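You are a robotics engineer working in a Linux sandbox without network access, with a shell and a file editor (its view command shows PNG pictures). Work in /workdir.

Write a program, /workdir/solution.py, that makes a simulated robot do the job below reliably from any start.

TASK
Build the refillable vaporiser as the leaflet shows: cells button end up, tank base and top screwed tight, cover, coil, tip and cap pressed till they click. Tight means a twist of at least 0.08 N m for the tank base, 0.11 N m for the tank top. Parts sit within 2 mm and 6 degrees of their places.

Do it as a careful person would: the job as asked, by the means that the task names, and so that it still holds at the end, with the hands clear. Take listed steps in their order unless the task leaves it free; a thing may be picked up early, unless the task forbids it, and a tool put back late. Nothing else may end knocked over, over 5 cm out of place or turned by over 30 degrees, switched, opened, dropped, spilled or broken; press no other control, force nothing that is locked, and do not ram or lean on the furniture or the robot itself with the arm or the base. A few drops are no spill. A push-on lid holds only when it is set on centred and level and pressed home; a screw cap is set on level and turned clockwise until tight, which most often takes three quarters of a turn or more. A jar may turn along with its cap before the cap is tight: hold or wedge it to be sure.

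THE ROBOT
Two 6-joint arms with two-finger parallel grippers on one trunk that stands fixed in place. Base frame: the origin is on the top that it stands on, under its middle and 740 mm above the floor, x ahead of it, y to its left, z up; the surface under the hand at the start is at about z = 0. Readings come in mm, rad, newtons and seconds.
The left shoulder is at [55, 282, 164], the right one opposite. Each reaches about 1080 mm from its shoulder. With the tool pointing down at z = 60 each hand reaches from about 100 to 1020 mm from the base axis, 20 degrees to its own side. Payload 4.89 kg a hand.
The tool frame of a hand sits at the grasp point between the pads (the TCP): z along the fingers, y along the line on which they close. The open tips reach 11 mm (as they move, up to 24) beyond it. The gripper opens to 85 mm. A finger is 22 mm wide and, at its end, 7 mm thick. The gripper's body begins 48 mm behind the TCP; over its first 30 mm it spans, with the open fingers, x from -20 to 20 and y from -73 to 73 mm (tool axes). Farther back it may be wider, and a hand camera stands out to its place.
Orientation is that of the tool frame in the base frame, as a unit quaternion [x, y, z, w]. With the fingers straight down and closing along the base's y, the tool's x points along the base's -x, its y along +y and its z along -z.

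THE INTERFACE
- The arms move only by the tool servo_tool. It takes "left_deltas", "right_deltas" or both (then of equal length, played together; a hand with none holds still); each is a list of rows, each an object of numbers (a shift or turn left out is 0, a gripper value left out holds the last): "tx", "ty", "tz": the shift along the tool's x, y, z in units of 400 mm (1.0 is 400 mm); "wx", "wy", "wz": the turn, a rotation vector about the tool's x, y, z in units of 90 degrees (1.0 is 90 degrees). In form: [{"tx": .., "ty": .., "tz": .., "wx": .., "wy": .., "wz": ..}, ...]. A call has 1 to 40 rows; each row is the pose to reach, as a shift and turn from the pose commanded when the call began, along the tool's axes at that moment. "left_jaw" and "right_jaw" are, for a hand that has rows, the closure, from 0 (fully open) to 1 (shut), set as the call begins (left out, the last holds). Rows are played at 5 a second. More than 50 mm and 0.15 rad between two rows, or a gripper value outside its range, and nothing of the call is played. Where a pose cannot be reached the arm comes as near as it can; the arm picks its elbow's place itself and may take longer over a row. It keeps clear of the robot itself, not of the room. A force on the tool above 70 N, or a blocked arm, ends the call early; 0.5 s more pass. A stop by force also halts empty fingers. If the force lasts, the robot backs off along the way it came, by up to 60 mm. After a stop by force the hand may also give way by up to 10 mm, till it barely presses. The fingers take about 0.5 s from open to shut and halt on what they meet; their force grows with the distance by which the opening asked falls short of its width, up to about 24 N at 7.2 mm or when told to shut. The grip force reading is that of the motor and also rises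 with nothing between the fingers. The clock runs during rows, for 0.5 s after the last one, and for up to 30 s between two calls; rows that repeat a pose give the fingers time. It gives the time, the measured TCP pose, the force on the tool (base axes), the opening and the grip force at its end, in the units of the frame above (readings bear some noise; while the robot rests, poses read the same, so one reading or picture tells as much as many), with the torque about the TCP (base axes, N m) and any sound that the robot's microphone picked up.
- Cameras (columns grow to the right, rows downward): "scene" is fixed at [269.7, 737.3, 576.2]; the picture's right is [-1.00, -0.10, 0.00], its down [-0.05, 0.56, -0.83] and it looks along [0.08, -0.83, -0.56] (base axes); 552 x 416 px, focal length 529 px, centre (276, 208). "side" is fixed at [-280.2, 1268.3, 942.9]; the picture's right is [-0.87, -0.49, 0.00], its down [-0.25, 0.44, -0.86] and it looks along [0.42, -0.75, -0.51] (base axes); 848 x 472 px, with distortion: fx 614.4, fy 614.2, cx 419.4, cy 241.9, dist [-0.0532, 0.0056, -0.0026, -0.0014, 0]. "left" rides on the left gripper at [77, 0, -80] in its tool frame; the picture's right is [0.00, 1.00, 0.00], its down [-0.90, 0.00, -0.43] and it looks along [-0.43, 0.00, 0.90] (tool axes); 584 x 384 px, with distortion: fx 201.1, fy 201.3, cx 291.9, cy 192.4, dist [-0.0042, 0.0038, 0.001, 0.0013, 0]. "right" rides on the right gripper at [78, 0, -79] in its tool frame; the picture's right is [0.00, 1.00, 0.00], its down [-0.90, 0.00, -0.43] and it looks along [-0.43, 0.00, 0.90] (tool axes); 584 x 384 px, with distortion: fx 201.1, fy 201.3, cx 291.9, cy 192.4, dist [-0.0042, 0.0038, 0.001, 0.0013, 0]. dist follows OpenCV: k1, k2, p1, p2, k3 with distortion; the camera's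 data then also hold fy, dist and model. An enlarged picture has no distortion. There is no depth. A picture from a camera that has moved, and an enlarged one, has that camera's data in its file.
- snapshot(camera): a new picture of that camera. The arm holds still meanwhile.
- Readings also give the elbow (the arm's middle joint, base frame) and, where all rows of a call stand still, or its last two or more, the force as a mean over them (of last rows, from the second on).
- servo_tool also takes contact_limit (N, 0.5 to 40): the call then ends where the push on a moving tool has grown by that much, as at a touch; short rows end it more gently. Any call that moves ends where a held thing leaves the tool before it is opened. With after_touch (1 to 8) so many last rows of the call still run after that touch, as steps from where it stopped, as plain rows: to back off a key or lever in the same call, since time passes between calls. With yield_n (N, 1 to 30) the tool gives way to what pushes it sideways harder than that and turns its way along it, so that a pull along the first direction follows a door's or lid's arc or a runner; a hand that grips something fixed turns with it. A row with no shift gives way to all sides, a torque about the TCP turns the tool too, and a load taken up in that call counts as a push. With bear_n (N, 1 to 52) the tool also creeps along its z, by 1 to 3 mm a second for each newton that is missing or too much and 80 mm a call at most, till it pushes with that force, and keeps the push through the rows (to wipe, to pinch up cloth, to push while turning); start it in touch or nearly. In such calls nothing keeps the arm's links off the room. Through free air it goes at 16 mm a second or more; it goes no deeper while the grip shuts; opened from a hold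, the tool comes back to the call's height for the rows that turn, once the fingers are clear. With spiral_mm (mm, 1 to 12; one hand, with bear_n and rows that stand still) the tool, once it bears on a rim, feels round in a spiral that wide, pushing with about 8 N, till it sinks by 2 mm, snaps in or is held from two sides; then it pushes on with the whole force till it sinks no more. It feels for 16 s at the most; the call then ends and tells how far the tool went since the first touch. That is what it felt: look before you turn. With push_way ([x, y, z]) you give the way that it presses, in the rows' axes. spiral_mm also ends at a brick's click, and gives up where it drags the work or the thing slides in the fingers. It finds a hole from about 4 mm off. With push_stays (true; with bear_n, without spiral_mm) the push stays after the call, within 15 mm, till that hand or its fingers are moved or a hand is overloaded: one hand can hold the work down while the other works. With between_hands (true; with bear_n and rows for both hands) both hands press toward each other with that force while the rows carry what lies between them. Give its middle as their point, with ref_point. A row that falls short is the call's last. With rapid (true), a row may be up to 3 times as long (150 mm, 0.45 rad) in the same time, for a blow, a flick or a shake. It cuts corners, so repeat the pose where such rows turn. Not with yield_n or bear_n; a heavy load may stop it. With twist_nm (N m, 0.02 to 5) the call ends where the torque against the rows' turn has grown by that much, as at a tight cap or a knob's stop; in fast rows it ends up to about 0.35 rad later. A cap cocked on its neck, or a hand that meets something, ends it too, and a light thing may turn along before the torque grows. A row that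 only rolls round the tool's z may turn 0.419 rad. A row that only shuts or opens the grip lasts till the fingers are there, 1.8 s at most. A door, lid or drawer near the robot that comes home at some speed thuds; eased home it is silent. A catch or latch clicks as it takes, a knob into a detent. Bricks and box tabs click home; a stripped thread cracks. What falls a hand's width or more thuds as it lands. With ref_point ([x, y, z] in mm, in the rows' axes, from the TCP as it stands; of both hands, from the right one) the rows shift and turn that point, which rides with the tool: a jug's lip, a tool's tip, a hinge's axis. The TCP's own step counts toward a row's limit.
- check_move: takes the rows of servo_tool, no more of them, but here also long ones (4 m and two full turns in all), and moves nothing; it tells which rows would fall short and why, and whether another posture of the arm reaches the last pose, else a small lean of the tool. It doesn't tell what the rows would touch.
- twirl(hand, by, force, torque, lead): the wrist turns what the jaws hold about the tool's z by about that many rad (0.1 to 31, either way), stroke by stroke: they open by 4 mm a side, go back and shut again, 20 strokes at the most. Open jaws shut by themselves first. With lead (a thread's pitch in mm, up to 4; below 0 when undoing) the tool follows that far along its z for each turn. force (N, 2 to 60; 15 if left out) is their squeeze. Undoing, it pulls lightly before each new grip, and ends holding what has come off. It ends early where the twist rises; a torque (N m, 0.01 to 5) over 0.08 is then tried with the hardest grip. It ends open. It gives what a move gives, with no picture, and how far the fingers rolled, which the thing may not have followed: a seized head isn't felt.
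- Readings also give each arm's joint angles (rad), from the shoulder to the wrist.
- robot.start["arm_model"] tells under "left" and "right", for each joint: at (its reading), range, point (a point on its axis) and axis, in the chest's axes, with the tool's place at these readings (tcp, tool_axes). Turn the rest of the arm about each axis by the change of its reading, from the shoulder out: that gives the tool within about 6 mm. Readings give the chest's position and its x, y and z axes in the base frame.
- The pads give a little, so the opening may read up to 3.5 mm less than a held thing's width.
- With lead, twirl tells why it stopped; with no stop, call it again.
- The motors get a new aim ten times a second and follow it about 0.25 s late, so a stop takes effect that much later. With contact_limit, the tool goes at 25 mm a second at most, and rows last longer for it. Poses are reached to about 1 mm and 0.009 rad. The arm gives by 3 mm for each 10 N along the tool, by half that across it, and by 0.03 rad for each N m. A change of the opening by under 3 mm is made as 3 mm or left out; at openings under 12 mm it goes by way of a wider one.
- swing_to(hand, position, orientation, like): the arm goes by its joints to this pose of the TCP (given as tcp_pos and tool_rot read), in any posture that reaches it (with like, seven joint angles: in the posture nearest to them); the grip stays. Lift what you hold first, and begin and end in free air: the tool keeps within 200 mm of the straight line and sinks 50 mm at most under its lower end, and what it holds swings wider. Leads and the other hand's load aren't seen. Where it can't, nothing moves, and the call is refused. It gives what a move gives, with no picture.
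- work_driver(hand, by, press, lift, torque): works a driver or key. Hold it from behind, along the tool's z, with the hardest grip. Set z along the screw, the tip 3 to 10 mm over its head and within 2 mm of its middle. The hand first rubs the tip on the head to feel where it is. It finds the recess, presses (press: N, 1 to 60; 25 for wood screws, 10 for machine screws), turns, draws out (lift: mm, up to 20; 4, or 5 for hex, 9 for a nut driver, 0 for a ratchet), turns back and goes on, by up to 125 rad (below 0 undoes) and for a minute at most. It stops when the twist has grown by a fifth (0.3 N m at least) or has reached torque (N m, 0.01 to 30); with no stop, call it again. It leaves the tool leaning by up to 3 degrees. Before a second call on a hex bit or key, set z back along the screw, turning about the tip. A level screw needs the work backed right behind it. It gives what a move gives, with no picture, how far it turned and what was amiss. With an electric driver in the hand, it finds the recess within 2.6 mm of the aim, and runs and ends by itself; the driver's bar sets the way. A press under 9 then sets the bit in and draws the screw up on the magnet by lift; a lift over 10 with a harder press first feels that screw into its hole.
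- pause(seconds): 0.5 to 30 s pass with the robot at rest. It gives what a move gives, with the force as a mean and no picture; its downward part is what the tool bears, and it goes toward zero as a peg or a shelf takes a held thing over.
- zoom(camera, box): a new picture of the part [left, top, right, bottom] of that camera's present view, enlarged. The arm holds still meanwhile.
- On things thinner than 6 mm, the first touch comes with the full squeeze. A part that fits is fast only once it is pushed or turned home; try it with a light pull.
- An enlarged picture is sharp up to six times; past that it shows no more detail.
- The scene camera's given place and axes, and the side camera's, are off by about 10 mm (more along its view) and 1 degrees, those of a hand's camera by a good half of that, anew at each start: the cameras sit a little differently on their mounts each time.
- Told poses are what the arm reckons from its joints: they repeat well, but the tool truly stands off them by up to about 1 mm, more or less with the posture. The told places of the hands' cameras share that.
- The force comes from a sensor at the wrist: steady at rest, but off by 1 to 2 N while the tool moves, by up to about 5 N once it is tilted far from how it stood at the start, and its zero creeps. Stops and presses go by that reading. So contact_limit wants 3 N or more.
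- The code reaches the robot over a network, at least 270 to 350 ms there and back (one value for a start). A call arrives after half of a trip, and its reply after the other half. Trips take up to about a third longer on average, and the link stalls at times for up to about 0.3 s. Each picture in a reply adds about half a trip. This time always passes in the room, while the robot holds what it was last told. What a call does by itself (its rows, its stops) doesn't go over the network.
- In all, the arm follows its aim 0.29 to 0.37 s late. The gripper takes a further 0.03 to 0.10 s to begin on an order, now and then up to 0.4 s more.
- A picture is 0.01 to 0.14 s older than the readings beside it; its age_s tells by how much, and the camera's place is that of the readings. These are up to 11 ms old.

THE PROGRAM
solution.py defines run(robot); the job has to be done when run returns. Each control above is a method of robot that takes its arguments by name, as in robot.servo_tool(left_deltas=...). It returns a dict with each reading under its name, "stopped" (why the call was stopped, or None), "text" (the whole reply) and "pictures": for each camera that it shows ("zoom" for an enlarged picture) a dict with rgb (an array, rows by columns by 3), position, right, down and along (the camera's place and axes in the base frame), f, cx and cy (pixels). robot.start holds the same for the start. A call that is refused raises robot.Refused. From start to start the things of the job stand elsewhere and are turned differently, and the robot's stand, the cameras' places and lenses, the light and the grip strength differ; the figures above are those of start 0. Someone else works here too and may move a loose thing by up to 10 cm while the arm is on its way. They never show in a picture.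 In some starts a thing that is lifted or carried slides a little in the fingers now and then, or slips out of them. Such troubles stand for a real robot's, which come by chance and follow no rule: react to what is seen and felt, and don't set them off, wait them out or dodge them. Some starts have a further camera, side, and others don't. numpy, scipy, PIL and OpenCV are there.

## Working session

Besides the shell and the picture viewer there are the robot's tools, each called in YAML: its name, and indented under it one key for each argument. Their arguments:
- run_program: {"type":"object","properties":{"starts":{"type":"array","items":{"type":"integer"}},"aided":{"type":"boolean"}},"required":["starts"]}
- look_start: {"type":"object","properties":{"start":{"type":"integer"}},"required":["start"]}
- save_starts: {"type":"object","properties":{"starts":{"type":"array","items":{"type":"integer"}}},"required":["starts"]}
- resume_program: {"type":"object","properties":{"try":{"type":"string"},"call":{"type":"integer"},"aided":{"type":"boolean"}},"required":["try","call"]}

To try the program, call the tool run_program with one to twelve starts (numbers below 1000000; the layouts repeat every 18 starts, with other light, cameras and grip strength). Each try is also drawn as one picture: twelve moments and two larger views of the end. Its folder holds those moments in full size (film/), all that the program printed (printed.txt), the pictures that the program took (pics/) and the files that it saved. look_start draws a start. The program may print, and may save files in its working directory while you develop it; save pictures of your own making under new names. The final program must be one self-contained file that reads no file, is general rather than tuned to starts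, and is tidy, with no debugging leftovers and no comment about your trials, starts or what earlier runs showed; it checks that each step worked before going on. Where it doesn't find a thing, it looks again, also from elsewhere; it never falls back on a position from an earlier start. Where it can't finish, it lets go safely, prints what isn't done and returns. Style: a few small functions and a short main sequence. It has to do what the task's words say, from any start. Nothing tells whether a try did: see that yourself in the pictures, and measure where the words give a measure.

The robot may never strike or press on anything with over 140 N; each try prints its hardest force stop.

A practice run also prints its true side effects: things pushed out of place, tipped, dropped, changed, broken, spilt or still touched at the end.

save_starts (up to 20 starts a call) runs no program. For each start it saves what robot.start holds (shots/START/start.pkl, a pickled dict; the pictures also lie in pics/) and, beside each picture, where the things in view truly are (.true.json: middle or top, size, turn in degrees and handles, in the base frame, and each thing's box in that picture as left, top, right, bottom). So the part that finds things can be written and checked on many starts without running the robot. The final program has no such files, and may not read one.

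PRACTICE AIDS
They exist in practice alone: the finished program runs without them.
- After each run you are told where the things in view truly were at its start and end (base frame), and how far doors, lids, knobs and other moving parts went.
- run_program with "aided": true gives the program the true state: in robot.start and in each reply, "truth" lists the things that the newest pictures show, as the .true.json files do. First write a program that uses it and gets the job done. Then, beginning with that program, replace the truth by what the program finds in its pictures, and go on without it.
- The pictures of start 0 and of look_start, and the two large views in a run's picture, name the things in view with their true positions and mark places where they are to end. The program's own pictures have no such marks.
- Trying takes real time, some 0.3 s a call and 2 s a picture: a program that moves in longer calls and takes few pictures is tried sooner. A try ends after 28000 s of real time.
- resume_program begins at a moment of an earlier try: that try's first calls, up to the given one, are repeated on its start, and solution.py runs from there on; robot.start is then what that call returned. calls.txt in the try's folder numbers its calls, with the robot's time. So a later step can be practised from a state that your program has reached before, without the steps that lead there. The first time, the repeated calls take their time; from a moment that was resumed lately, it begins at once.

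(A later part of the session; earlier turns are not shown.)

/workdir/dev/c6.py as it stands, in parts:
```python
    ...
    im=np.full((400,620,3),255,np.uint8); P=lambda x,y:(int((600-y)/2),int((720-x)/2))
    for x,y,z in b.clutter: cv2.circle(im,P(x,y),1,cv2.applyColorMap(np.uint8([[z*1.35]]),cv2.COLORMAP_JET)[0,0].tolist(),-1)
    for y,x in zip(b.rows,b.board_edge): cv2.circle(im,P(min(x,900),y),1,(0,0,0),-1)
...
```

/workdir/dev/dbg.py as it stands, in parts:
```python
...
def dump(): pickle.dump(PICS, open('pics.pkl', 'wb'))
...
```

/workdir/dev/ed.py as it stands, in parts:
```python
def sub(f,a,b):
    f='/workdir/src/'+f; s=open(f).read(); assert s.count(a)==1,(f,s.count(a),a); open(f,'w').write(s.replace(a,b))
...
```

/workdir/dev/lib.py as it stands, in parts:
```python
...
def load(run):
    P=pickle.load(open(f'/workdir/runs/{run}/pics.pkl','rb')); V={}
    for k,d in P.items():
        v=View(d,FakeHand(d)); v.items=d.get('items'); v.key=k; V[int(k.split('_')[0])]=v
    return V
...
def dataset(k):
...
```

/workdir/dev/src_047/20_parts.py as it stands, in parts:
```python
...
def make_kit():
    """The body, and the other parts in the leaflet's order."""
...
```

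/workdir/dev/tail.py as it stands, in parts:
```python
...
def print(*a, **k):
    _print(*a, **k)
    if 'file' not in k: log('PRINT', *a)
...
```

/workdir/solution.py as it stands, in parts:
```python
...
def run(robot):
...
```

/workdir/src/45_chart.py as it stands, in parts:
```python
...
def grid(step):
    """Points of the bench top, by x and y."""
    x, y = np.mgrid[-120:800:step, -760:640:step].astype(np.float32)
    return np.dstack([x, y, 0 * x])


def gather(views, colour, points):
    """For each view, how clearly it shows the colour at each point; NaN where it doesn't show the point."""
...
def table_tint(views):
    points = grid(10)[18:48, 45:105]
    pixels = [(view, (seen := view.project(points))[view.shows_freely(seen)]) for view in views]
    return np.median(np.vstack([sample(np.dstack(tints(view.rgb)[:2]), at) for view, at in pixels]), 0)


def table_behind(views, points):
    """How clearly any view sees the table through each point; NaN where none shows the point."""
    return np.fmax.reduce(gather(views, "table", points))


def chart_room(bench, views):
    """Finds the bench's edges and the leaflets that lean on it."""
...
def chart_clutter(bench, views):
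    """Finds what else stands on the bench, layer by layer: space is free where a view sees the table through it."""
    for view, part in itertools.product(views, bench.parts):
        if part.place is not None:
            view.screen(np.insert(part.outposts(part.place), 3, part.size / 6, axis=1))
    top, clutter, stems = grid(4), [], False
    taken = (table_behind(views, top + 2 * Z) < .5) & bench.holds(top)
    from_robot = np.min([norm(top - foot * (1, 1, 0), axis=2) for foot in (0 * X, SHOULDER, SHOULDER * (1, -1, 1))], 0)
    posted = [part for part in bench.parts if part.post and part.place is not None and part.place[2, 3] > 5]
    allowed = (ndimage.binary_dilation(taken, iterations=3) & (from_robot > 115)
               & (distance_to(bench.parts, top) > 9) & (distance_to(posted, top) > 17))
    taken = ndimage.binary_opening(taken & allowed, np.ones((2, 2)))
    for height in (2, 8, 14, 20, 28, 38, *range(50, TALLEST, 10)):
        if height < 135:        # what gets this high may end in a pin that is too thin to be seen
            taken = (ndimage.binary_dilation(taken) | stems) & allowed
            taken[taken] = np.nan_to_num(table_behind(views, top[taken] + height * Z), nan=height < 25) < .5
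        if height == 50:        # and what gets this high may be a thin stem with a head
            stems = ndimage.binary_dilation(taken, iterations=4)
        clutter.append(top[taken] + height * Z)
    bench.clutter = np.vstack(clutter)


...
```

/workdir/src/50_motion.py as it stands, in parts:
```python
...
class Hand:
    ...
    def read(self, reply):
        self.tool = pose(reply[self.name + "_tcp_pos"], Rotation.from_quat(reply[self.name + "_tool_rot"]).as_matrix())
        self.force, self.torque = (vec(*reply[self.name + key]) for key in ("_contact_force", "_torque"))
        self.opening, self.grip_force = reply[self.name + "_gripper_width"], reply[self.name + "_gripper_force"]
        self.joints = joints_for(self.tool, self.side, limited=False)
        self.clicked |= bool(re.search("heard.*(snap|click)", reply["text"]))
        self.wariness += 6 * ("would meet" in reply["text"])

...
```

View /workdir/pics/m12.png

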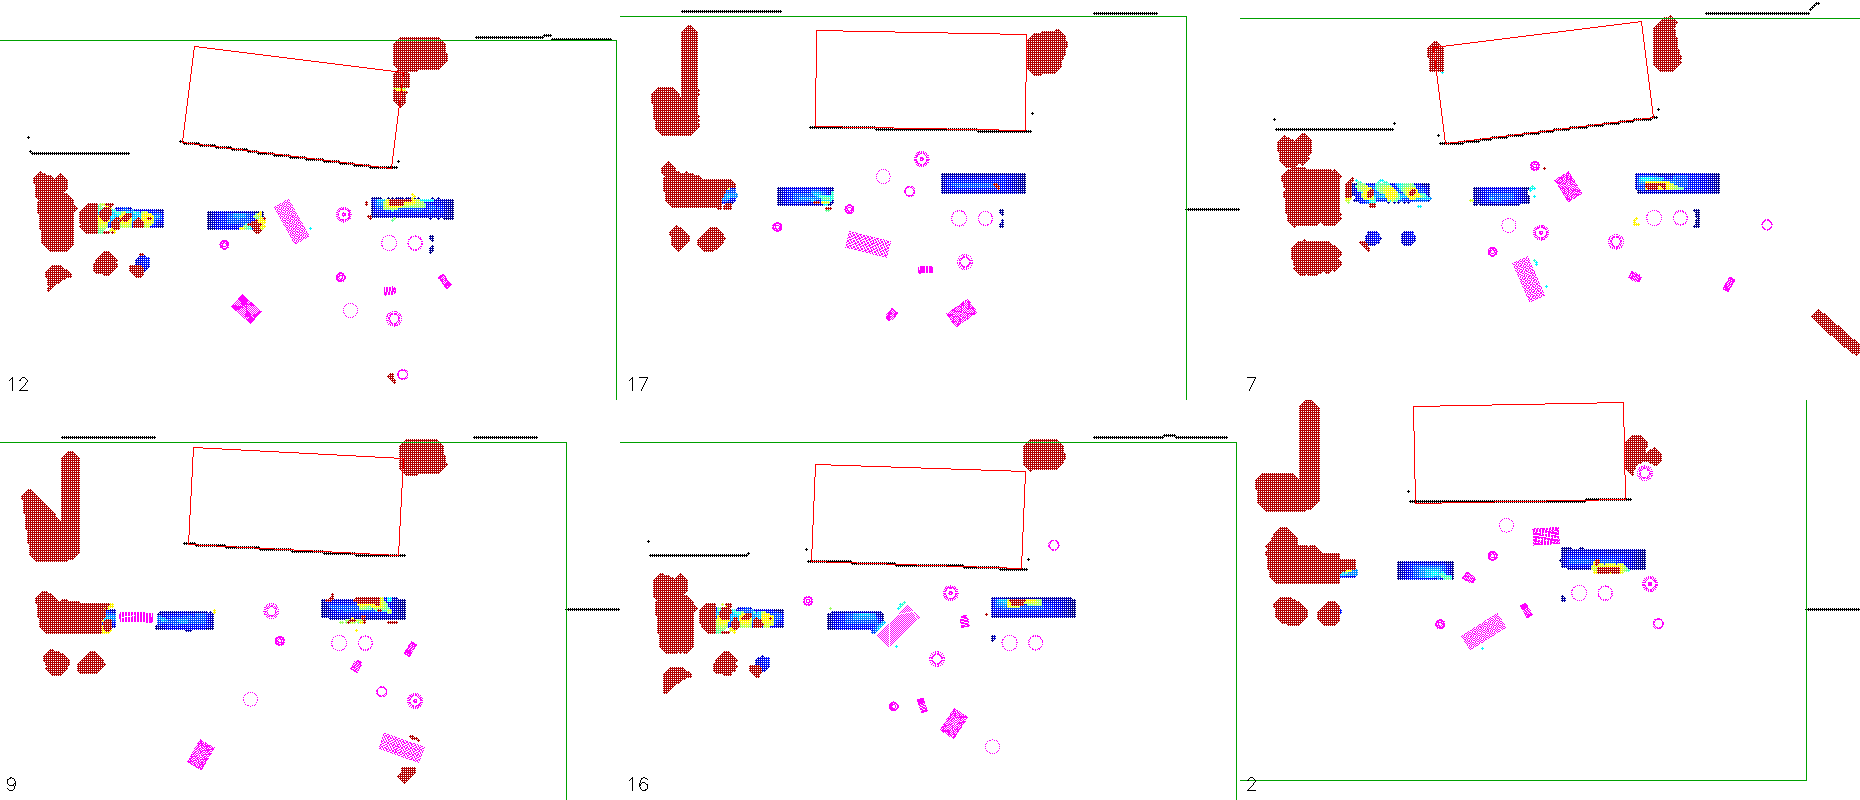

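```bash
free -m; ps aux --sort=-%cpu | head -5; ls -la --time-style=full-iso /workdir/dev/scene*.pkl | sort -k6,7 | tail -13; cat /tmp/bash_jobs.1000/2f792088c3e6/stderr
```

```text
               total        used        free      shared  buff/cache   available
Mem:            3984         625        3274          13         345        3359
Swap:              0           0           0
USER       PID %CPU %MEM    VSZ   RSS TTY      STAT START   TIME COMMAND
root      2383  0.4  0.0      0     0 ?        I    01:44   3:31 [kdamond.0]
root         1  0.4  0.3  67704 14988 ?        S<Ll 00:22   3:47 /process_api --firecracker-init --addr 0.0.0.0:2024 --max-ws-buffer-size 32768 --block-local-connections --log-vsock-port 5002 --control-vsock-port 5001 --listen-vsock-port 2024 --tcp-readiness-only --auth-required
-rw-r--r-- 1 agent agent 1025696 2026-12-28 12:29:22.292129401 +0000 /workdir/dev/scene14.pkl
-rw-r--r-- 1 agent agent  944000 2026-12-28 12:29:30.752289694 +0000 /workdir/dev/scene6.pkl
-rw-r--r-- 1 agent agent  429584 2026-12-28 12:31:00.037328712 +0000 /workdir/dev/scene15.pkl
-rw-r--r-- 1 agent agent  618944 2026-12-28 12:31:51.063935250 +0000 /workdir/dev/scene8.pkl
-rw-r--r-- 1 agent agent  658984 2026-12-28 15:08:10.238738328 +0000 /workdir/dev/scene12.pkl
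-rw-r--r-- 1 agent agent  678880 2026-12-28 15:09:12.464354399 +0000 /workdir/dev/scene17.pkl
-rw-r--r-- 1 agent agent  758728 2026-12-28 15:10:16.123545865 +0000 /workdir/dev/scene7.pkl
-rw-r--r-- 1 agent agent  871840 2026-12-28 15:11:27.154952031 +0000 /workdir/dev/scene9.pkl
-rw-r--r-- 1 agent agent  580048 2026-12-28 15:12:49.504988342 +0000 /workdir/dev/scene16.pkl
-rw-r--r-- 1 agent agent  818176 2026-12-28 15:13:45.948398568 +0000 /workdir/dev/scene2.pkl
-rw-r--r-- 1 agent agent  785536 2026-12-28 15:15:03.774279299 +0000 /workdir/dev/scene0.pkl
-rw-r--r-- 1 agent agent  735496 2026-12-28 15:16:16.983069276 +0000 /workdir/dev/scene1.pkl
-rw-r--r-- 1 agent agent  840040 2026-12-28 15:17:27.118449765 +0000 /workdir/dev/scene3.pkl
```

```bash
ps aux --sort=-%cpu | head -3; cat /tmp/bash_jobs.1000/2f792088c3e6/rc; top -bn1 | head -5; cd /workdir; timeout 100 python - <<'E'
import time,numpy as np
t=time.time(); s=0
for i in range(5_000_000): s+=i
print('py',time.time()-t)
t=time.time(); a=np.ones(50_000_000); print('alloc',time.time()-t)
t=time.time(); a+=1; print('add',time.time()-t)
E
```

```text
USER       PID %CPU %MEM    VSZ   RSS TTY      STAT START   TIME COMMAND
root      2383  0.4  0.0      0     0 ?        I    01:44   3:32 [kdamond.0]
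0
top - 15:24:06 up 15:01,  0 users,  load average: 0.52, 0.90, 0.70
Tasks: 80 total, 1 running, 79 sleep, 0 d-sleep, 0 stopped, 0 zombie
%Cpu(s):  0.0 us,  0.0 sy,  0.0 ni, 97.6 id,  0.0 wa,  0.0 hi,  0.0 si,  2.4 st 
MiB Mem :   3984.7 total,   3595.8 free,    360.0 used,    289.2 buff/cache     
MiB Swap:      0.0 total,      0.0 free,      0.0 used.   3624.7 avail Mem 
py 0.4003422260284424
alloc 0.34954285621643066
add 0.01826167106628418
```

View /workdir/pics/m12.png

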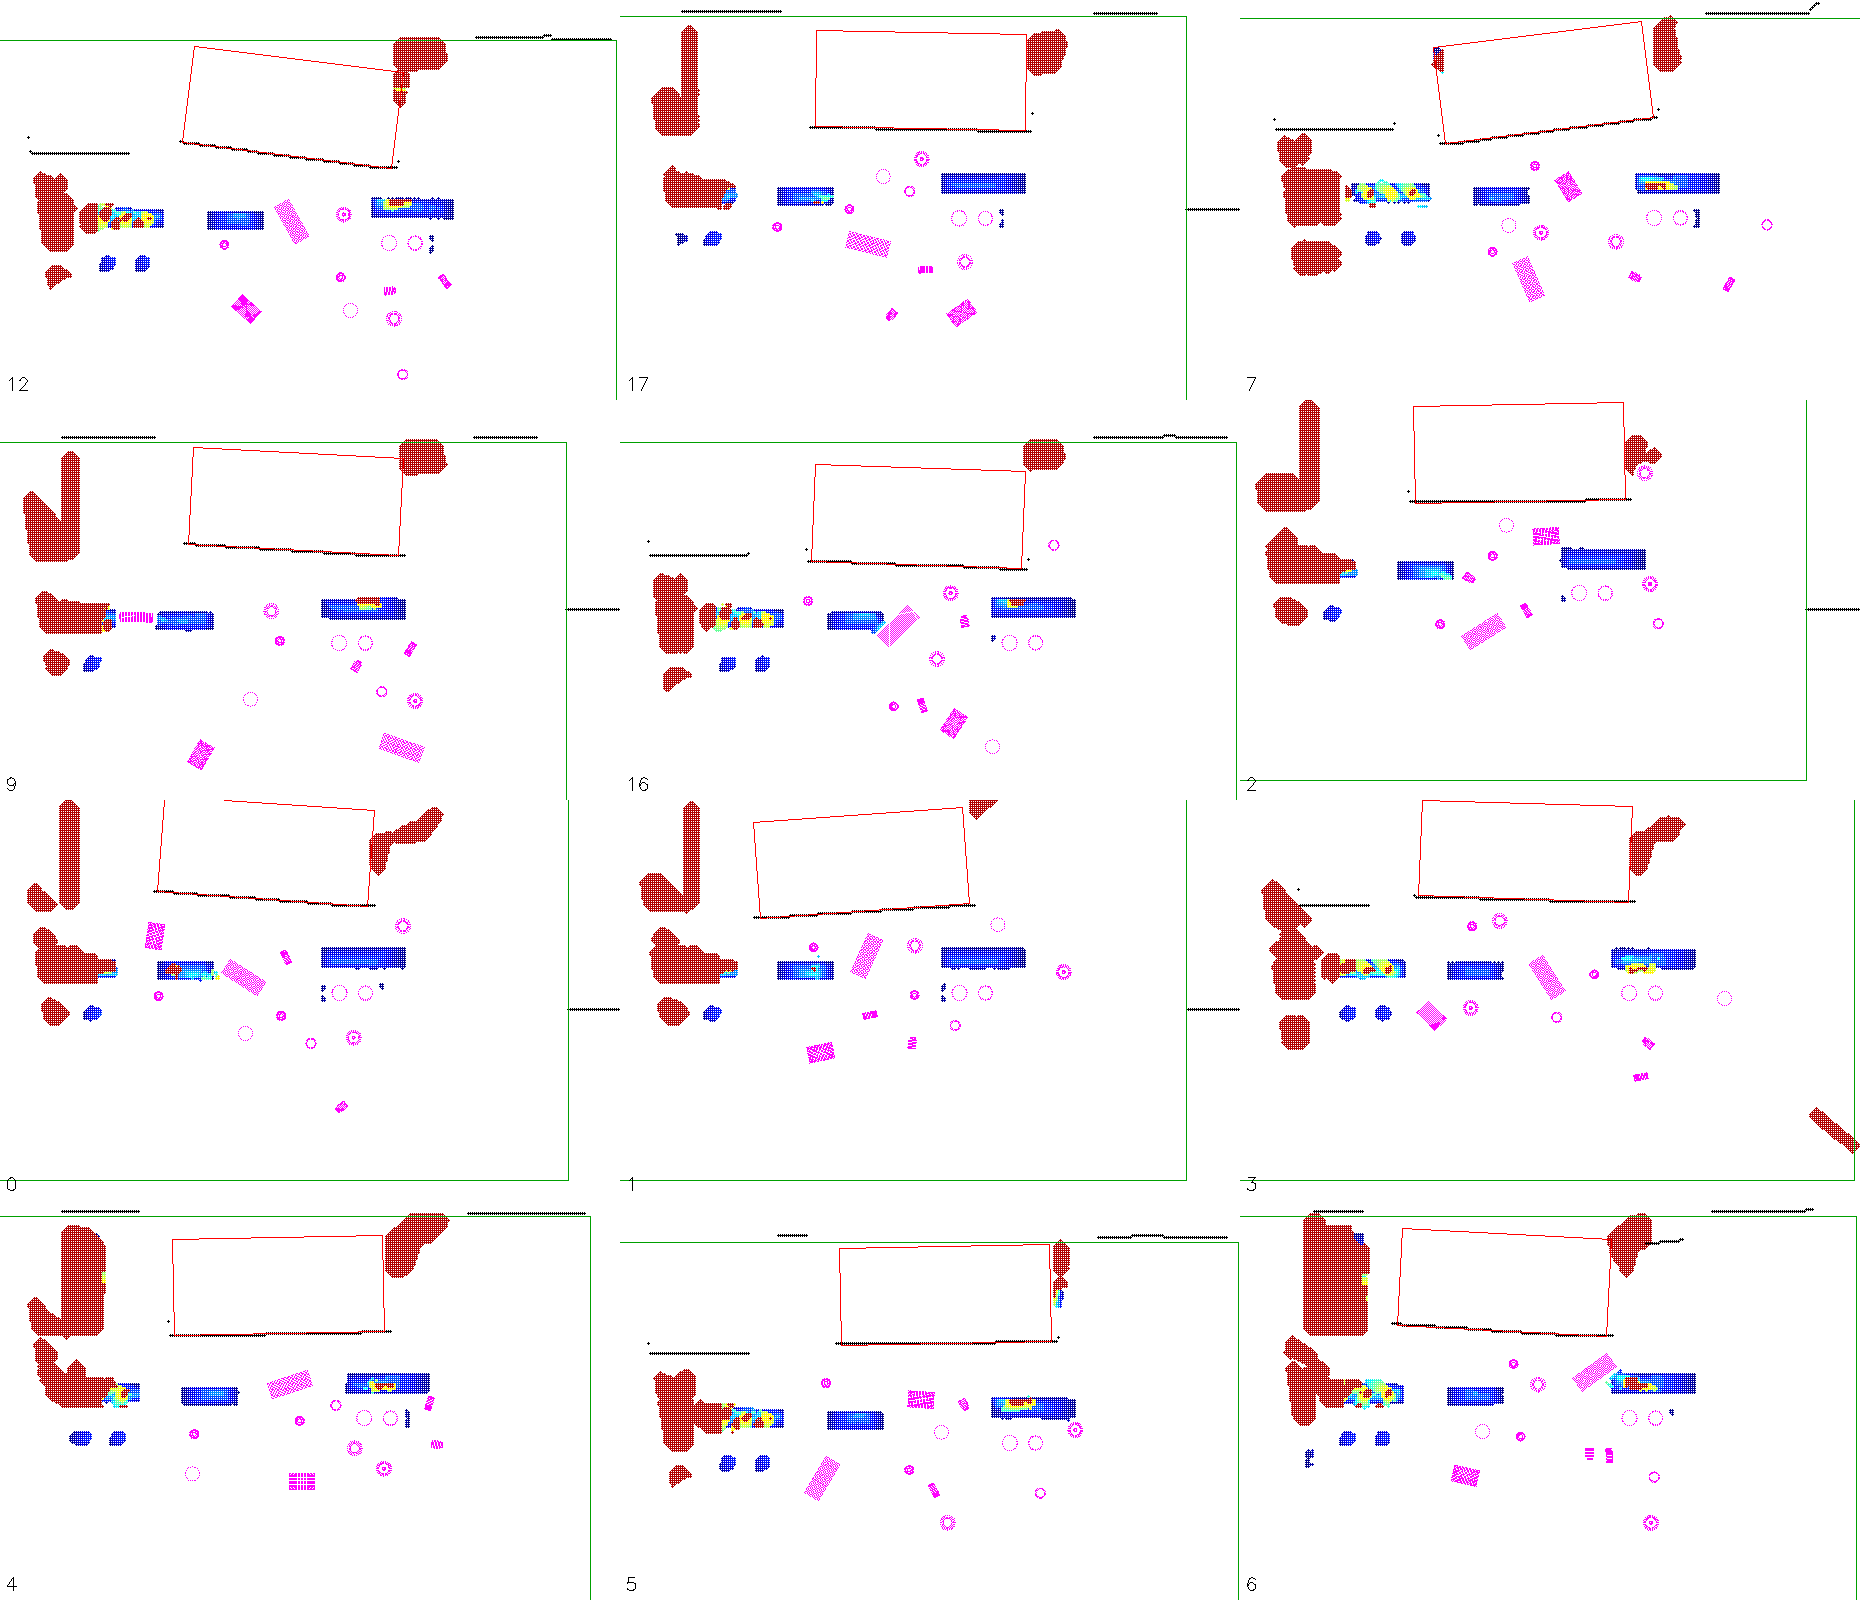

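```bash
cd /workdir; cat > dev/c8.py <<'E'
exec(open('/workdir/dev/lib.py').read())
import cProfile,pstats
k=int(sys.argv[1]); b,L,R,V,T=dataset(k); S=V['survey']; d=pickle.load(open(f'/workdir/dev/scene{k}.pkl','rb')); b.parts=make_kit(); L.mount=d['mount']
for p in b.parts: p.place=d['places'][p.name]
def go():
    b.tint=table_tint(S); chart_room(b,S); chart_clutter(b,S+V['cal3'])
cProfile.run('go()','/tmp/prof'); pstats.Stats('/tmp/prof').sort_stats('tottime').print_stats(6)
E
time timeout 300 python dev/c8.py 12 | tail -14
```

```text
         94615 function calls (94607 primitive calls) in 2.626 seconds

   Ordered by: internal time
   List reduced from 236 to 6 due to restriction <6>

   ncalls  tottime  percall  cumtime  percall filename:lineno(function)
       57    0.698    0.012    0.773    0.014 <string>:490(unscreened)
     1271    0.364    0.000    0.364    0.000 {method 'reduce' of 'numpy.ufunc' objects}
      744    0.304    0.000    0.304    0.000 <string>:505(pixels)
     1211    0.189    0.000    0.189    0.000 <string>:52(carry)
     1488    0.137    0.000    0.137    0.000 {remap}
      744    0.109    0.000    0.413    0.001 <string>:511(shows)


real	0m3.517s
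user	0m3.100s
sys	0m0.388s
```

```bash
cd /workdir; sed -i 's|    for x,y,z in b.clutter: cv2.circle(im,P(x,y),1,cv2.applyColorMap(np.uint8(\[\[z\*1.35\]\]),cv2.COLORMAP_JET)\[0,0\].tolist(),-1)|    lut=cv2.applyColorMap(np.arange(256,dtype=np.uint8)[:,None],cv2.COLORMAP_JET)[:,0].tolist()\n    for x,y,z in b.clutter: cv2.circle(im,P(x,y),1,lut[int(z*1.35)],-1)|' dev/c6.py
cat > dev/c9.py <<'E'
exec(open('/workdir/dev/lib.py').read())
for k in map(int,sys.argv[1:]):
    b,L,R,V,T=dataset(k); S=V['survey']; d=pickle.load(open(f'/workdir/dev/scene{k}.pkl','rb')); b.parts=make_kit(); L.mount=d['mount']
    for p in b.parts: p.place=d['places'][p.name]
    b.tint=table_tint(S); chart_room(b,S); views=S+V['cal3']; chart_clutter(b,views)
    top=grid(4); base=np.zeros(top.shape[:2],bool); lo=b.clutter[b.clutter[:,2]==2]; base[((lo[:,0]+120)/4).round().astype(int),((lo[:,1]+760)/4).round().astype(int)]=True
    al=ndimage.binary_dilation(base,iterations=3); hs=[2,8,14,20,28,38,*range(50,135,10)]
    G={}
    for h in hs:
        g=np.full((len(views),*top.shape[:2]),np.nan,np.float32); g[:,al]=gather(views,'table',top[al]+h*Z); G[h]=((g>.5).sum(0),np.isfinite(g).sum(0))
    pickle.dump(dict(G=G,al=al,base=base,T=T),open(f'/tmp/carve{k}.pkl','wb'))
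E
python dev/c9.py $(seq 0 17); cat > dev/c10.py <<'E'
exec(open('/workdir/dev/lib.py').read())
top=grid(4)
for k in range(18):
    d=pickle.load(open(f'/tmp/carve{k}.pkl','rb')); G,al,T=d['G'],d['al'],d['T']; out=[]
    pl=T['dosing plunger']; ymin=min(p['centre'][1] for p in pl)
    for votes in (1,2):
        tk=d['base'].copy(); H=np.zeros(tk.shape)
        for h in G:
            tk=ndimage.binary_dilation(tk)&al&(G[h][0]<(votes if h>40 else 1)); H[tk]=h
        flat=(top[...,1]<ymin-50)&(top[...,0]<pl[0]['centre'][0]+45)&(top[...,0]>200)&(top[...,1]>-400)
        out.append(([int(H[norm(top[...,:2]-p['centre'][:2],axis=2)<12].max()) for p in sorted(pl,key=lambda p:p['centre'][1])],int(H[flat].max())))
    # head evidence
    ev=[]
    for p in sorted(pl,key=lambda p:p['centre'][1]):
        m=norm(top[...,:2]-p['centre'][:2],axis=2)<14; ev.append([int(((G[h][0]==0)&m).sum()) for h in (110,120)]+[int(np.median(G[110][1][m]))])
    f=[(int(((G[h][0]==0)&flat&al).sum()),) for h in (110,120)]
    print(k,ymin,out,ev,f,int(np.median(G[110][1][flat&al])))
E
python dev/c10.py
```

```text
0 406.0 [([130, 130, 130], 90), ([130, 130, 130], 130)] [[36, 35, 1], [38, 38, 0], [38, 38, 0]] [(50,), (71,)] 3
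1 406.0 [([130, 130, 130], 70), ([130, 130, 130], 130)] [[35, 35, 1], [38, 38, 0], [38, 38, 0]] [(72,), (69,)] 3
2 406.0 [([130, 130, 130], 70), ([130, 130, 130], 100)] [[36, 35, 1], [38, 38, 0], [38, 38, 0]] [(64,), (46,)] 3
3 306.0 [([130, 120, 130], 70), ([130, 130, 130], 130)] [[34, 24, 2], [32, 22, 3], [34, 28, 1]] [(75,), (52,)] 3
4 356.0 [([130, 130, 130], 60), ([130, 130, 130], 130)] [[33, 26, 2], [35, 36, 1], [38, 38, 0]] [(48,), (43,)] 3
5 306.0 [([80, 130, 130], 70), ([130, 130, 130], 130)] [[34, 25, 3], [33, 26, 3], [34, 33, 1]] [(69,), (53,)] 3
6 306.0 [([130, 130, 130], 80), ([130, 130, 130], 90)] [[31, 28, 2], [30, 27, 2], [31, 30, 1]] [(26,), (57,)] 3
7 256.0 [([130, 80, 80], 70), ([130, 130, 130], 90)] [[31, 25, 3], [33, 24, 3], [30, 22, 3]] [(48,), (47,)] 4
8 406.0 [([130, 130, 130], 50), ([130, 130, 130], 130)] [[37, 35, 1], [38, 38, 0], [38, 38, 0]] [(33,), (30,)] 3
9 406.0 [([130, 130, 130], 60), ([130, 130, 130], 130)] [[36, 36, 0], [38, 38, 0], [38, 38, 0]] [(51,), (43,)] 3
10 406.0 [([130, 130, 130], 50), ([130, 130, 130], 130)] [[38, 38, 0], [38, 38, 0], [38, 38, 0]] [(87,), (63,)] 3
11 306.0 [([130, 130, 130], 80), ([130, 130, 130], 130)] [[34, 27, 2], [34, 27, 3], [36, 32, 1]] [(54,), (30,)] 3
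12 306.0 [([80, 130, 130], 70), ([130, 130, 130], 130)] [[34, 25, 3], [33, 26, 3], [34, 30, 1]] [(77,), (65,)] 3
13 356.0 [([80, 130, 130], 70), ([130, 130, 130], 130)] [[30, 24, 2], [34, 33, 1], [37, 37, 0]] [(58,), (64,)] 3
14 356.0 [([130, 130, 130], 70), ([130, 130, 130], 130)] [[28, 24, 3], [31, 35, 1], [37, 37, 0]] [(31,), (44,)] 3
15 306.0 [([80, 130, 130], 80), ([130, 130, 130], 130)] [[30, 25, 3], [30, 25, 3], [31, 28, 1]] [(43,), (51,)] 3
16 306.0 [([70, 130, 130], 70), ([130, 130, 130], 130)] [[33, 24, 3], [31, 24, 3], [34, 30, 1]] [(41,), (28,)] 3
17 406.0 [([130, 130, 130], 60), ([130, 130, 130], 130)] [[32, 32, 0], [32, 32, 0], [32, 32, 0]] [(3,), (2,)] 4
```

```bash
cd /workdir; cat > dev/c10.py <<'E'
exec(open('/workdir/dev/lib.py').read())
top=grid(4); disc=np.ones((5,5),bool); disc[::4,::4]=0
for k in range(18):
    d=pickle.load(open(f'/tmp/carve{k}.pkl','rb')); G,al,T=d['G'],d['al'],d['T']; out=[]
    pl=sorted(T['dosing plunger'],key=lambda p:p['centre'][1]); ymin=pl[0]['centre'][1]
    flat=(top[...,1]<ymin-50)&(top[...,0]<pl[0]['centre'][0]+45)&(top[...,0]>200)&(top[...,1]>-400)
    tk=d['base'].copy(); H=np.zeros(tk.shape)
    for h in G:
        tk=ndimage.binary_dilation(tk)&al&(G[h][0]<1); H[tk]=h
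    for name,se,hs,stump in (('4x4',np.ones((4,4)),(110,),0),('disc',disc,(110,),0),('4x4 2',np.ones((4,4)),(100,110,120),0),('3x3 2',np.ones((3,3)),(100,110,120),0),('4x4 s70',np.ones((4,4)),(110,),70),('3x3 s70',np.ones((3,3)),(110,),70)):
        m=ndimage.binary_opening(al&np.all([G[h][0]==0 for h in hs],0),se)&ndimage.binary_dilation(H>=stump,iterations=3)
        out.append('%s %s|%d'%(name,[int((m&(norm(top[...,:2]-p['centre'][:2],axis=2)<14)).sum()) for p in pl[:2]],(m&flat).sum()))
    print(k,'   '.join(out))
E
python dev/c10.py
```

```text
0 4x4 [36, 38]|32   disc [36, 38]|0   4x4 2 [35, 38]|28   3x3 2 [35, 38]|28   4x4 s70 [36, 38]|0   3x3 s70 [36, 38]|0
1 4x4 [35, 38]|56   disc [35, 38]|36   4x4 2 [35, 38]|0   3x3 2 [35, 38]|21   4x4 s70 [35, 38]|0   3x3 s70 [35, 38]|0
2 4x4 [36, 38]|36   disc [36, 38]|21   4x4 2 [35, 38]|0   3x3 2 [35, 38]|15   4x4 s70 [32, 38]|0   3x3 s70 [32, 38]|0
3 4x4 [31, 27]|0   disc [34, 30]|0   4x4 2 [0, 0]|0   3x3 2 [18, 0]|0   4x4 s70 [31, 27]|0   3x3 s70 [34, 30]|0
4 4x4 [33, 35]|0   disc [32, 35]|0   4x4 2 [0, 33]|0   3x3 2 [9, 33]|0   4x4 s70 [33, 35]|0   3x3 s70 [33, 35]|0
5 4x4 [29, 32]|52   disc [30, 32]|0   4x4 2 [0, 0]|16   3x3 2 [0, 0]|37   4x4 s70 [29, 32]|17   3x3 s70 [32, 32]|17
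6 4x4 [31, 27]|0   disc [30, 28]|0   4x4 2 [0, 0]|0   3x3 2 [15, 9]|0   4x4 s70 [31, 27]|0   3x3 s70 [31, 30]|0
7 4x4 [27, 28]|24   disc [30, 30]|0   4x4 2 [16, 0]|0   3x3 2 [16, 9]|0   4x4 s70 [27, 28]|5   3x3 s70 [30, 33]|5
8 4x4 [37, 38]|16   disc [36, 38]|0   4x4 2 [27, 38]|0   3x3 2 [27, 38]|9   4x4 s70 [37, 38]|0   3x3 s70 [37, 38]|0
9 4x4 [33, 38]|30   disc [35, 38]|26   4x4 2 [22, 38]|0   3x3 2 [25, 38]|12   4x4 s70 [33, 38]|0   3x3 s70 [36, 38]|0
10 4x4 [38, 38]|25   disc [38, 38]|21   4x4 2 [34, 38]|0   3x3 2 [34, 38]|12   4x4 s70 [38, 38]|0   3x3 s70 [38, 38]|0
11 4x4 [31, 32]|28   disc [34, 31]|26   4x4 2 [0, 0]|0   3x3 2 [21, 18]|9   4x4 s70 [31, 32]|4   3x3 s70 [34, 32]|4
12 4x4 [29, 32]|44   disc [30, 32]|0   4x4 2 [0, 0]|0   3x3 2 [0, 0]|15   4x4 s70 [29, 32]|18   3x3 s70 [32, 32]|18
13 4x4 [28, 31]|0   disc [26, 33]|0   4x4 2 [0, 0]|0   3x3 2 [9, 18]|0   4x4 s70 [28, 31]|0   3x3 s70 [28, 33]|14
14 4x4 [27, 27]|0   disc [26, 28]|0   4x4 2 [0, 0]|0   3x3 2 [9, 20]|0   4x4 s70 [27, 27]|0   3x3 s70 [27, 31]|0
15 4x4 [30, 27]|0   disc [30, 30]|0   4x4 2 [0, 0]|0   3x3 2 [0, 0]|0   4x4 s70 [30, 27]|0   3x3 s70 [30, 30]|0
16 4x4 [32, 28]|24   disc [30, 30]|0   4x4 2 [0, 0]|0   3x3 2 [0, 0]|0   4x4 s70 [31, 28]|0   3x3 s70 [31, 31]|0
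17 4x4 [32, 32]|0   disc [32, 32]|0   4x4 2 [30, 32]|0   3x3 2 [30, 32]|0   4x4 s70 [32, 32]|0   3x3 s70 [32, 32]|0
```

```bash
cd /workdir; python - <<'E'
exec(open('dev/ed.py').read())
sub('45_chart.py','''            taken = (ndimage.binary_dilation(taken) | stems) & allowed
            taken[taken] = np.nan_to_num(table_behind(views, top[taken] + height * Z), nan=height < 25) < .5
        if height == 50:        # and what gets this high may be a thin stem with a head
            stems = ndimage.binary_dilation(taken, iterations=4)
''','''            solid = allowed.copy()
            solid[allowed] = np.nan_to_num(table_behind(views, top[allowed] + height * Z), nan=height < 25) < .5
            heads = stems & ndimage.binary_opening(solid, np.hypot(*np.mgrid[-2:3, -2:3]) < 2.5)
            taken = heads | solid & ndimage.binary_dilation(taken)
        if height == 70:        # and what gets this high may be a thin stem that bears a head
            stems = ndimage.binary_dilation(taken, iterations=3)
''')
E
time python dev/c6.py 12 17 7 9 16 2 0 1 3 4 5 6; python dev/c6.py 8 10 11 13 14 15
```

```text
real	0m34.729s
user	0m31.635s
sys	0m2.553s
```

View /workdir/pics/m12.png

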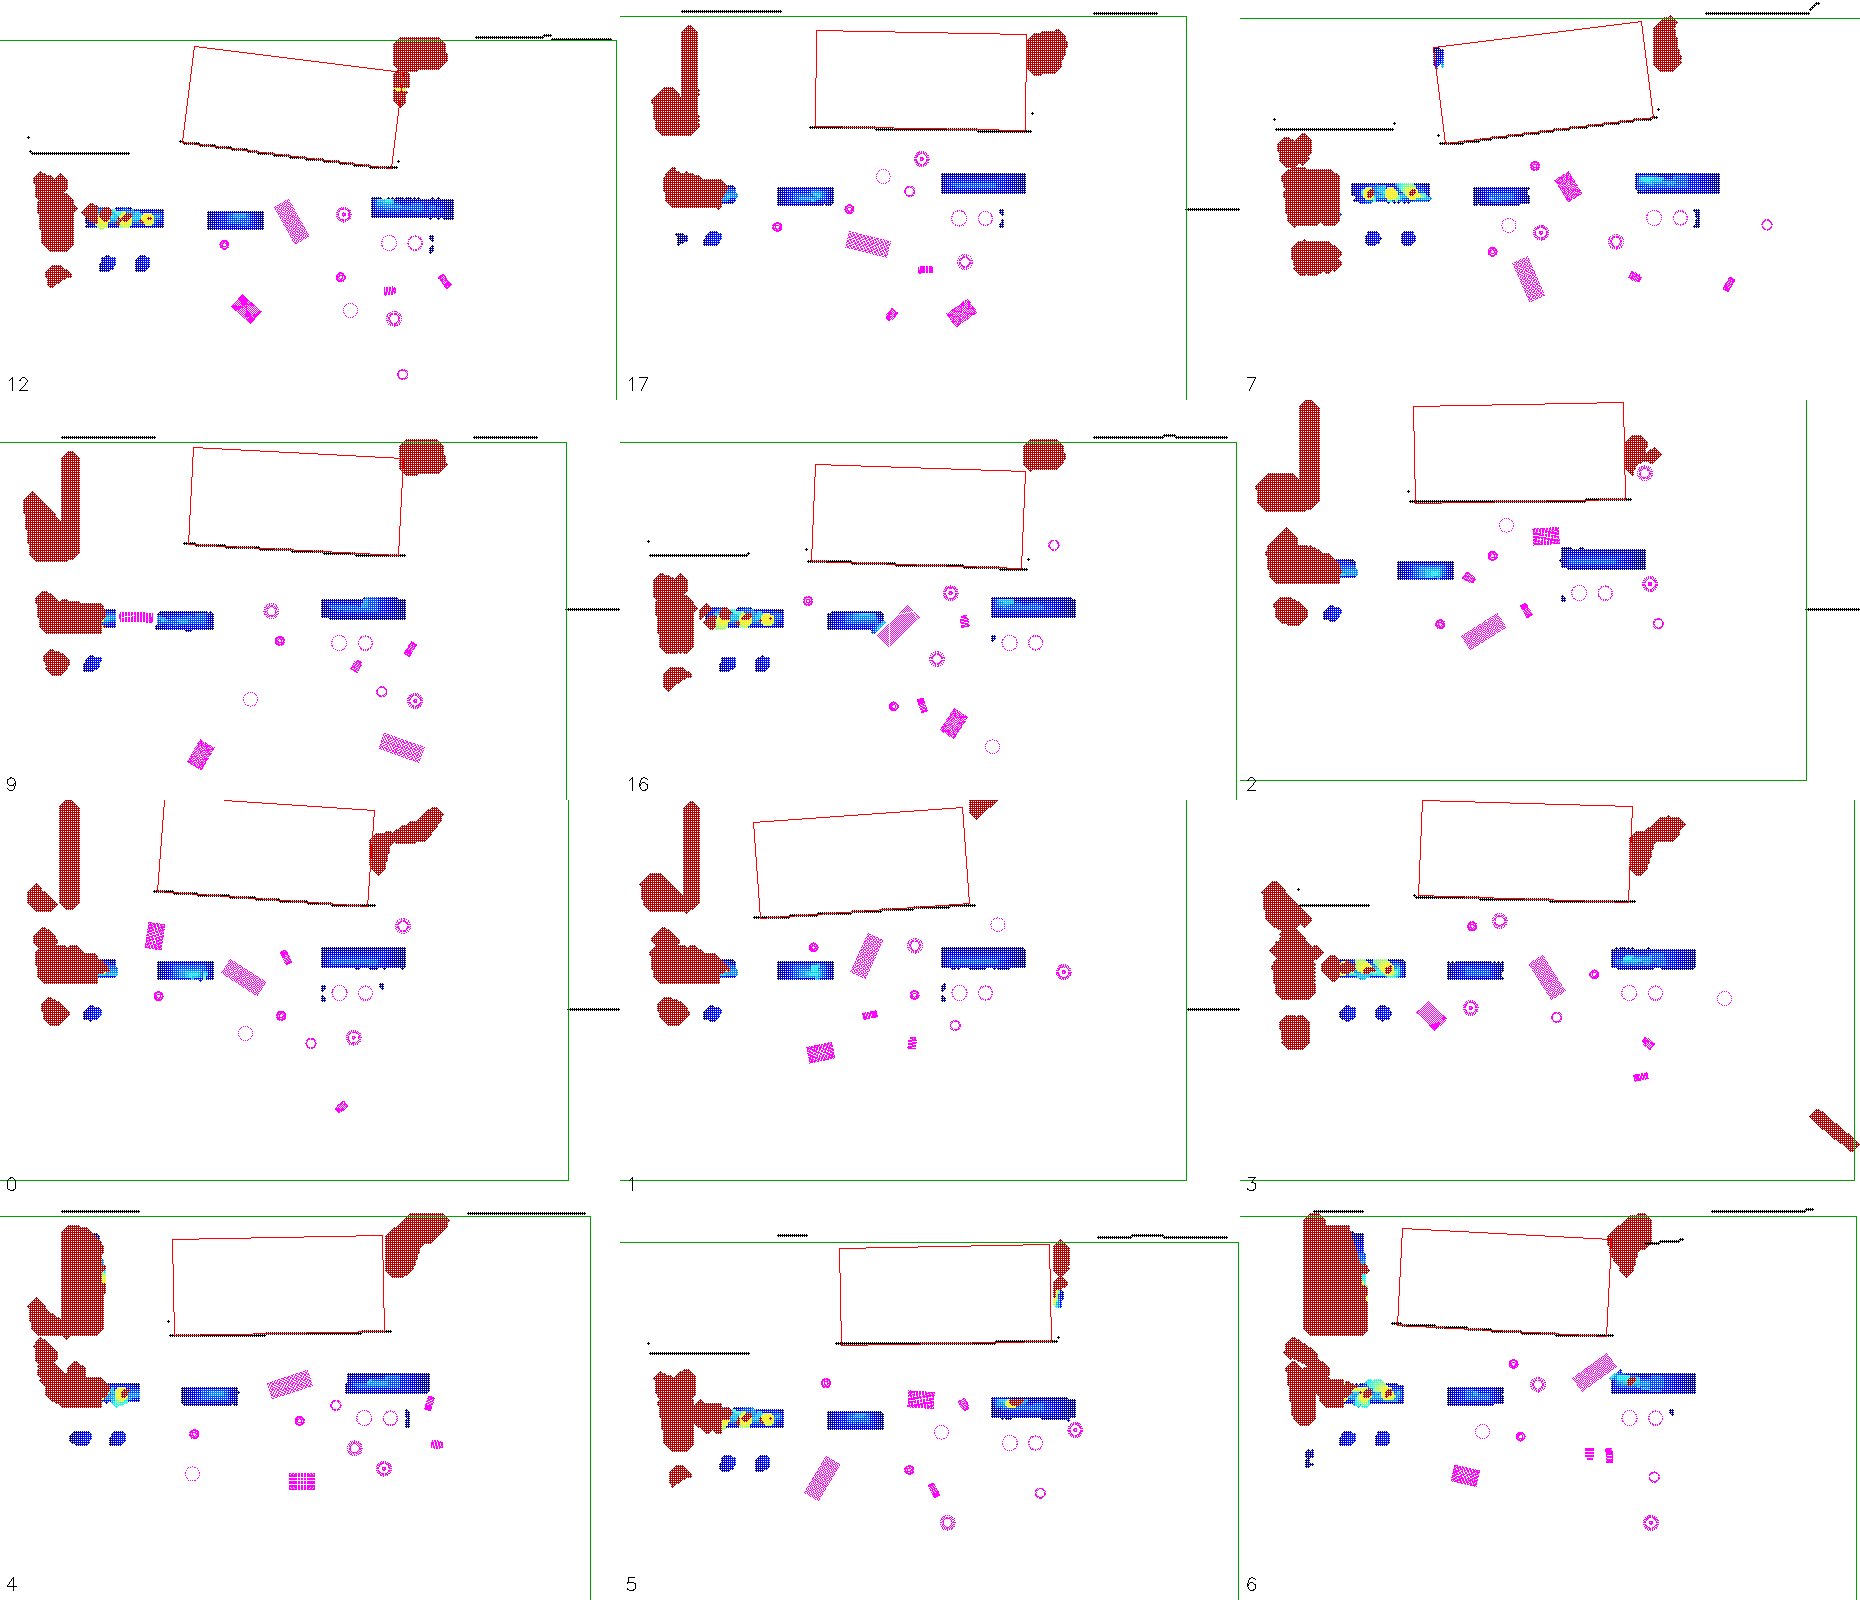

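View /workdir/pics/m8.png

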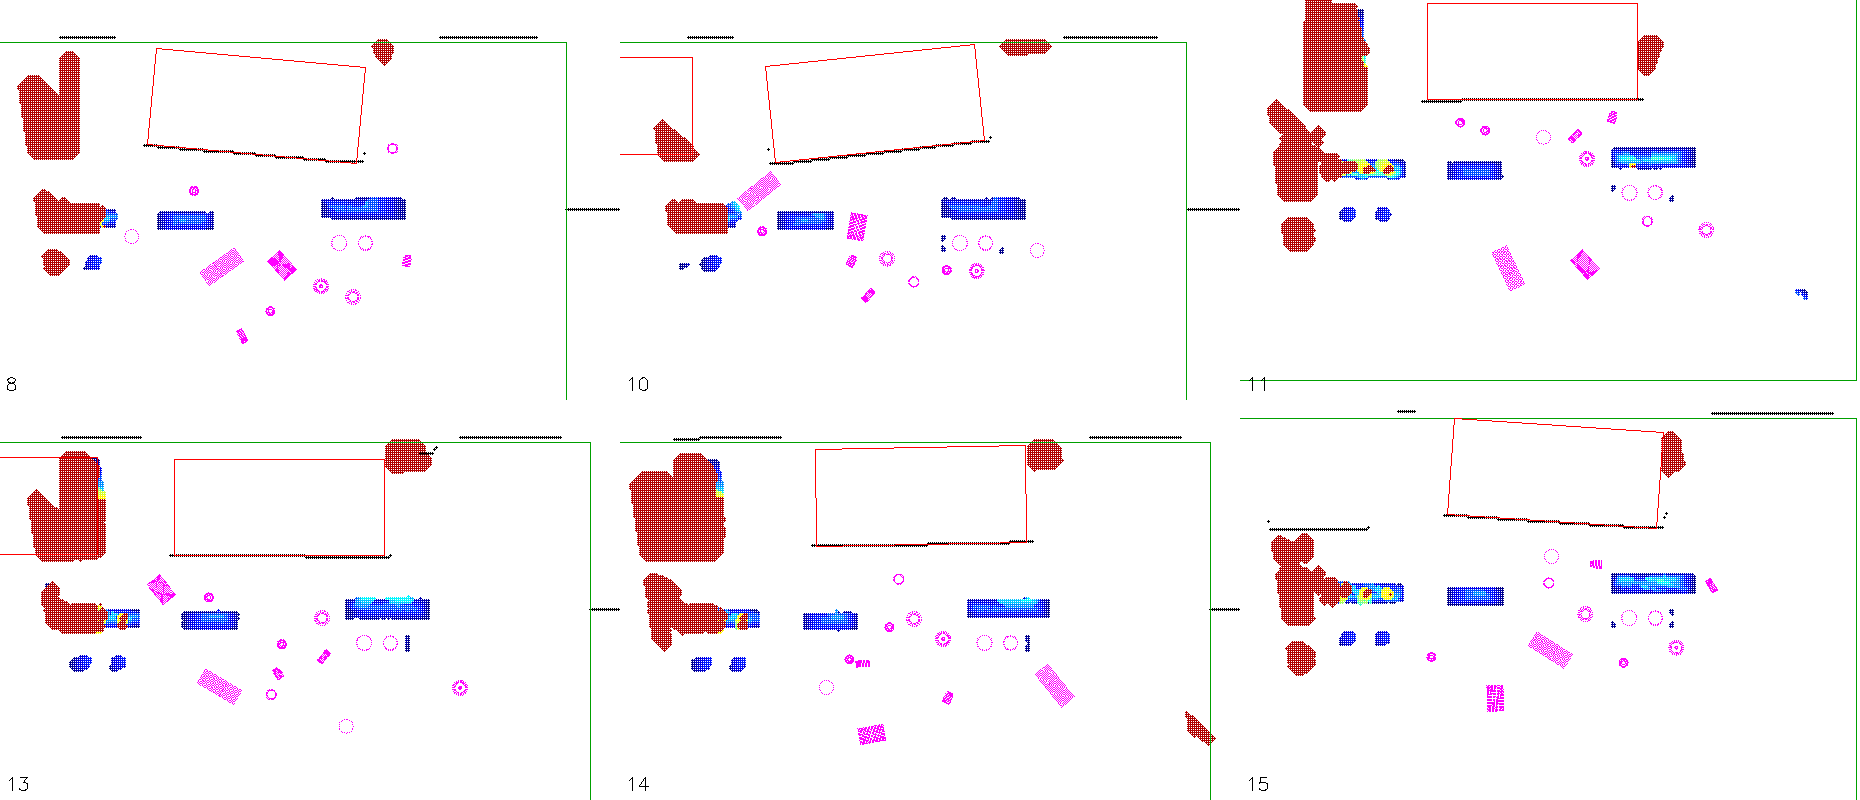

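```bash
cd /workdir; (OMP_NUM_THREADS=1 timeout 560 python dev/p2.py 0 1 2 3 4 5 6 7 8 > /tmp/pa.txt 2>&1 &  OMP_NUM_THREADS=1 timeout 560 python dev/p2.py 9 10 11 12 13 14 15 16 17 > /tmp/pb.txt 2>&1; wait); cat /tmp/pa.txt /tmp/pb.txt
```

```text
0 12 roll -1.4 4.2 | coil [220, -120] -55>35 | roll -1.4 4.2 | tip [200, 80] 35>-55
1 19 roll -1.5 4.2 | coil [210, 130] 0>0 | coil [220, 120] -55>35 | roll -1.5 4.2 | tip [240, 71] -0>0 | tip [240, 60] -55>35
2 20 roll -1.6 4.0 | coil [220, -60] 35>-55 | top [220, -60] 35>35 | roll -1.6 4.0 | tip [428, 68] -0>0 | tip [220, -60] 35>-55
3 23 roll -1.5 4.1 | coil [274, 100] 0>0 | coil [260, 100] 35>-55 | roll -1.5 4.1 | tip [271, 100] -0>0 | tip [260, 100] 35>-55 | cap [260, 100] 20>20
4 24 cover [180, 80] -0>0 | roll -1.6 4.0 | coil [200, 114] -0>0 | coil [200, 100] 35>-55 | tube [200, 120] -20>-20 | roll -1.6 4.0 | tip [200, 111] 0>0 | tip [200, 100] 35>-55
5 18 roll -0.2 1.8 | coil [180, -120] 35>-55 | top [220, -20] 20>20 | roll 0.0 2.6 | tip [292, -28] 0>0 | tip [280, -20] 35>-55
6 17 body [480, -220] 35>35 | roll -0.4 2.6 | coil [240, 14] 0>0 | coil [240, 0] 35>-55 | roll -1.5 4.2 | tip [240, 20] -55>35
7 23 roll -1.5 4.2 | coil [314, -60] -55>-55 | coil [320, -80] 35>-55 | roll -1.5 4.2 | tip [300, -69] -0>0 | tip [300, -80] 35>-55 | cap [300, -80] -20>-20
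8 24 roll -1.6 4.1 | coil [188, -25] 0>0 | coil [200, -20] 35>-55 | tube [200, -20] -40>-40 | roll -1.6 4.1 | tip [196, -10] -0>0 | tip [200, -20] -55>35
9 15 cell [443, 303] 20>20 | cell [420, 260] -55>35 | cover [200, 20] 20>20 | roll -1.5 4.1 | coil [200, 20] 35>-55 | roll -1.5 4.1 | tip [296, 70] -0>0 | tip [300, 60] 35>-55
10 15 body [460, -200] -0>0 | roll -0.1 2.0 | coil [315, 72] -0>0 | coil [320, 60] 35>-55 | roll -0.1 3.9 | tip [296, 70] 0>0 | tip [300, 60] -55>35
11 23 base [351, -9] 35>-55 | base [340, -20] 35>-55 | roll -1.7 4.0 | coil [350, -10] -0>0 | coil [340, -20] 35>-55 | roll -1.7 4.0 | tip [350, -16] -0>0 | tip [340, -20] 35>-55
12 22 roll -1.6 4.1 | coil [400, 260] -55>35 | roll -1.6 4.1 | tip [180, 120] 35>-55 | cap [180, 120] -20>-20
13 22 base [300, 40] 20>20 | roll -1.5 4.2 | coil [180, -66] -0>0 | coil [180, -80] 35>-55 | tube [180, -80] 20>20 | roll -1.5 4.2 | tip [308, 28] 0>0 | tip [300, 20] 35>-55
14 16 body [420, 260] -0>0 | roll -0.6 4.3 | coil [180, 80] 35>-55 | tube [180, 80] -20>-20 | roll -1.2 4.0 | tip [252, 32] 20>20 | tip [260, 40] 35>-55
15 21 roll -1.6 4.0 | coil [440, 214] 0>0 | coil [180, -200] 35>-55 | roll -1.6 4.0 | tip [444, 210] 0>0 | tip [180, -200] 35>-55
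16 24 body [420, 280] -0>0 | cover [180, 120] 20>20 | roll -0.3 2.0 | coil [150, -130] 20>20 | coil [180, 120] 35>-55 | tube [140, -140] -20>-20 | roll -0.7 4.5 | tip [280, -20] 35>-55 | cap [280, -20] 20>20
17 14 roll -1.5 4.1 | coil [180, -200] 35>-55 | roll -1.5 4.1 | tip [220, -80] -55>35
```

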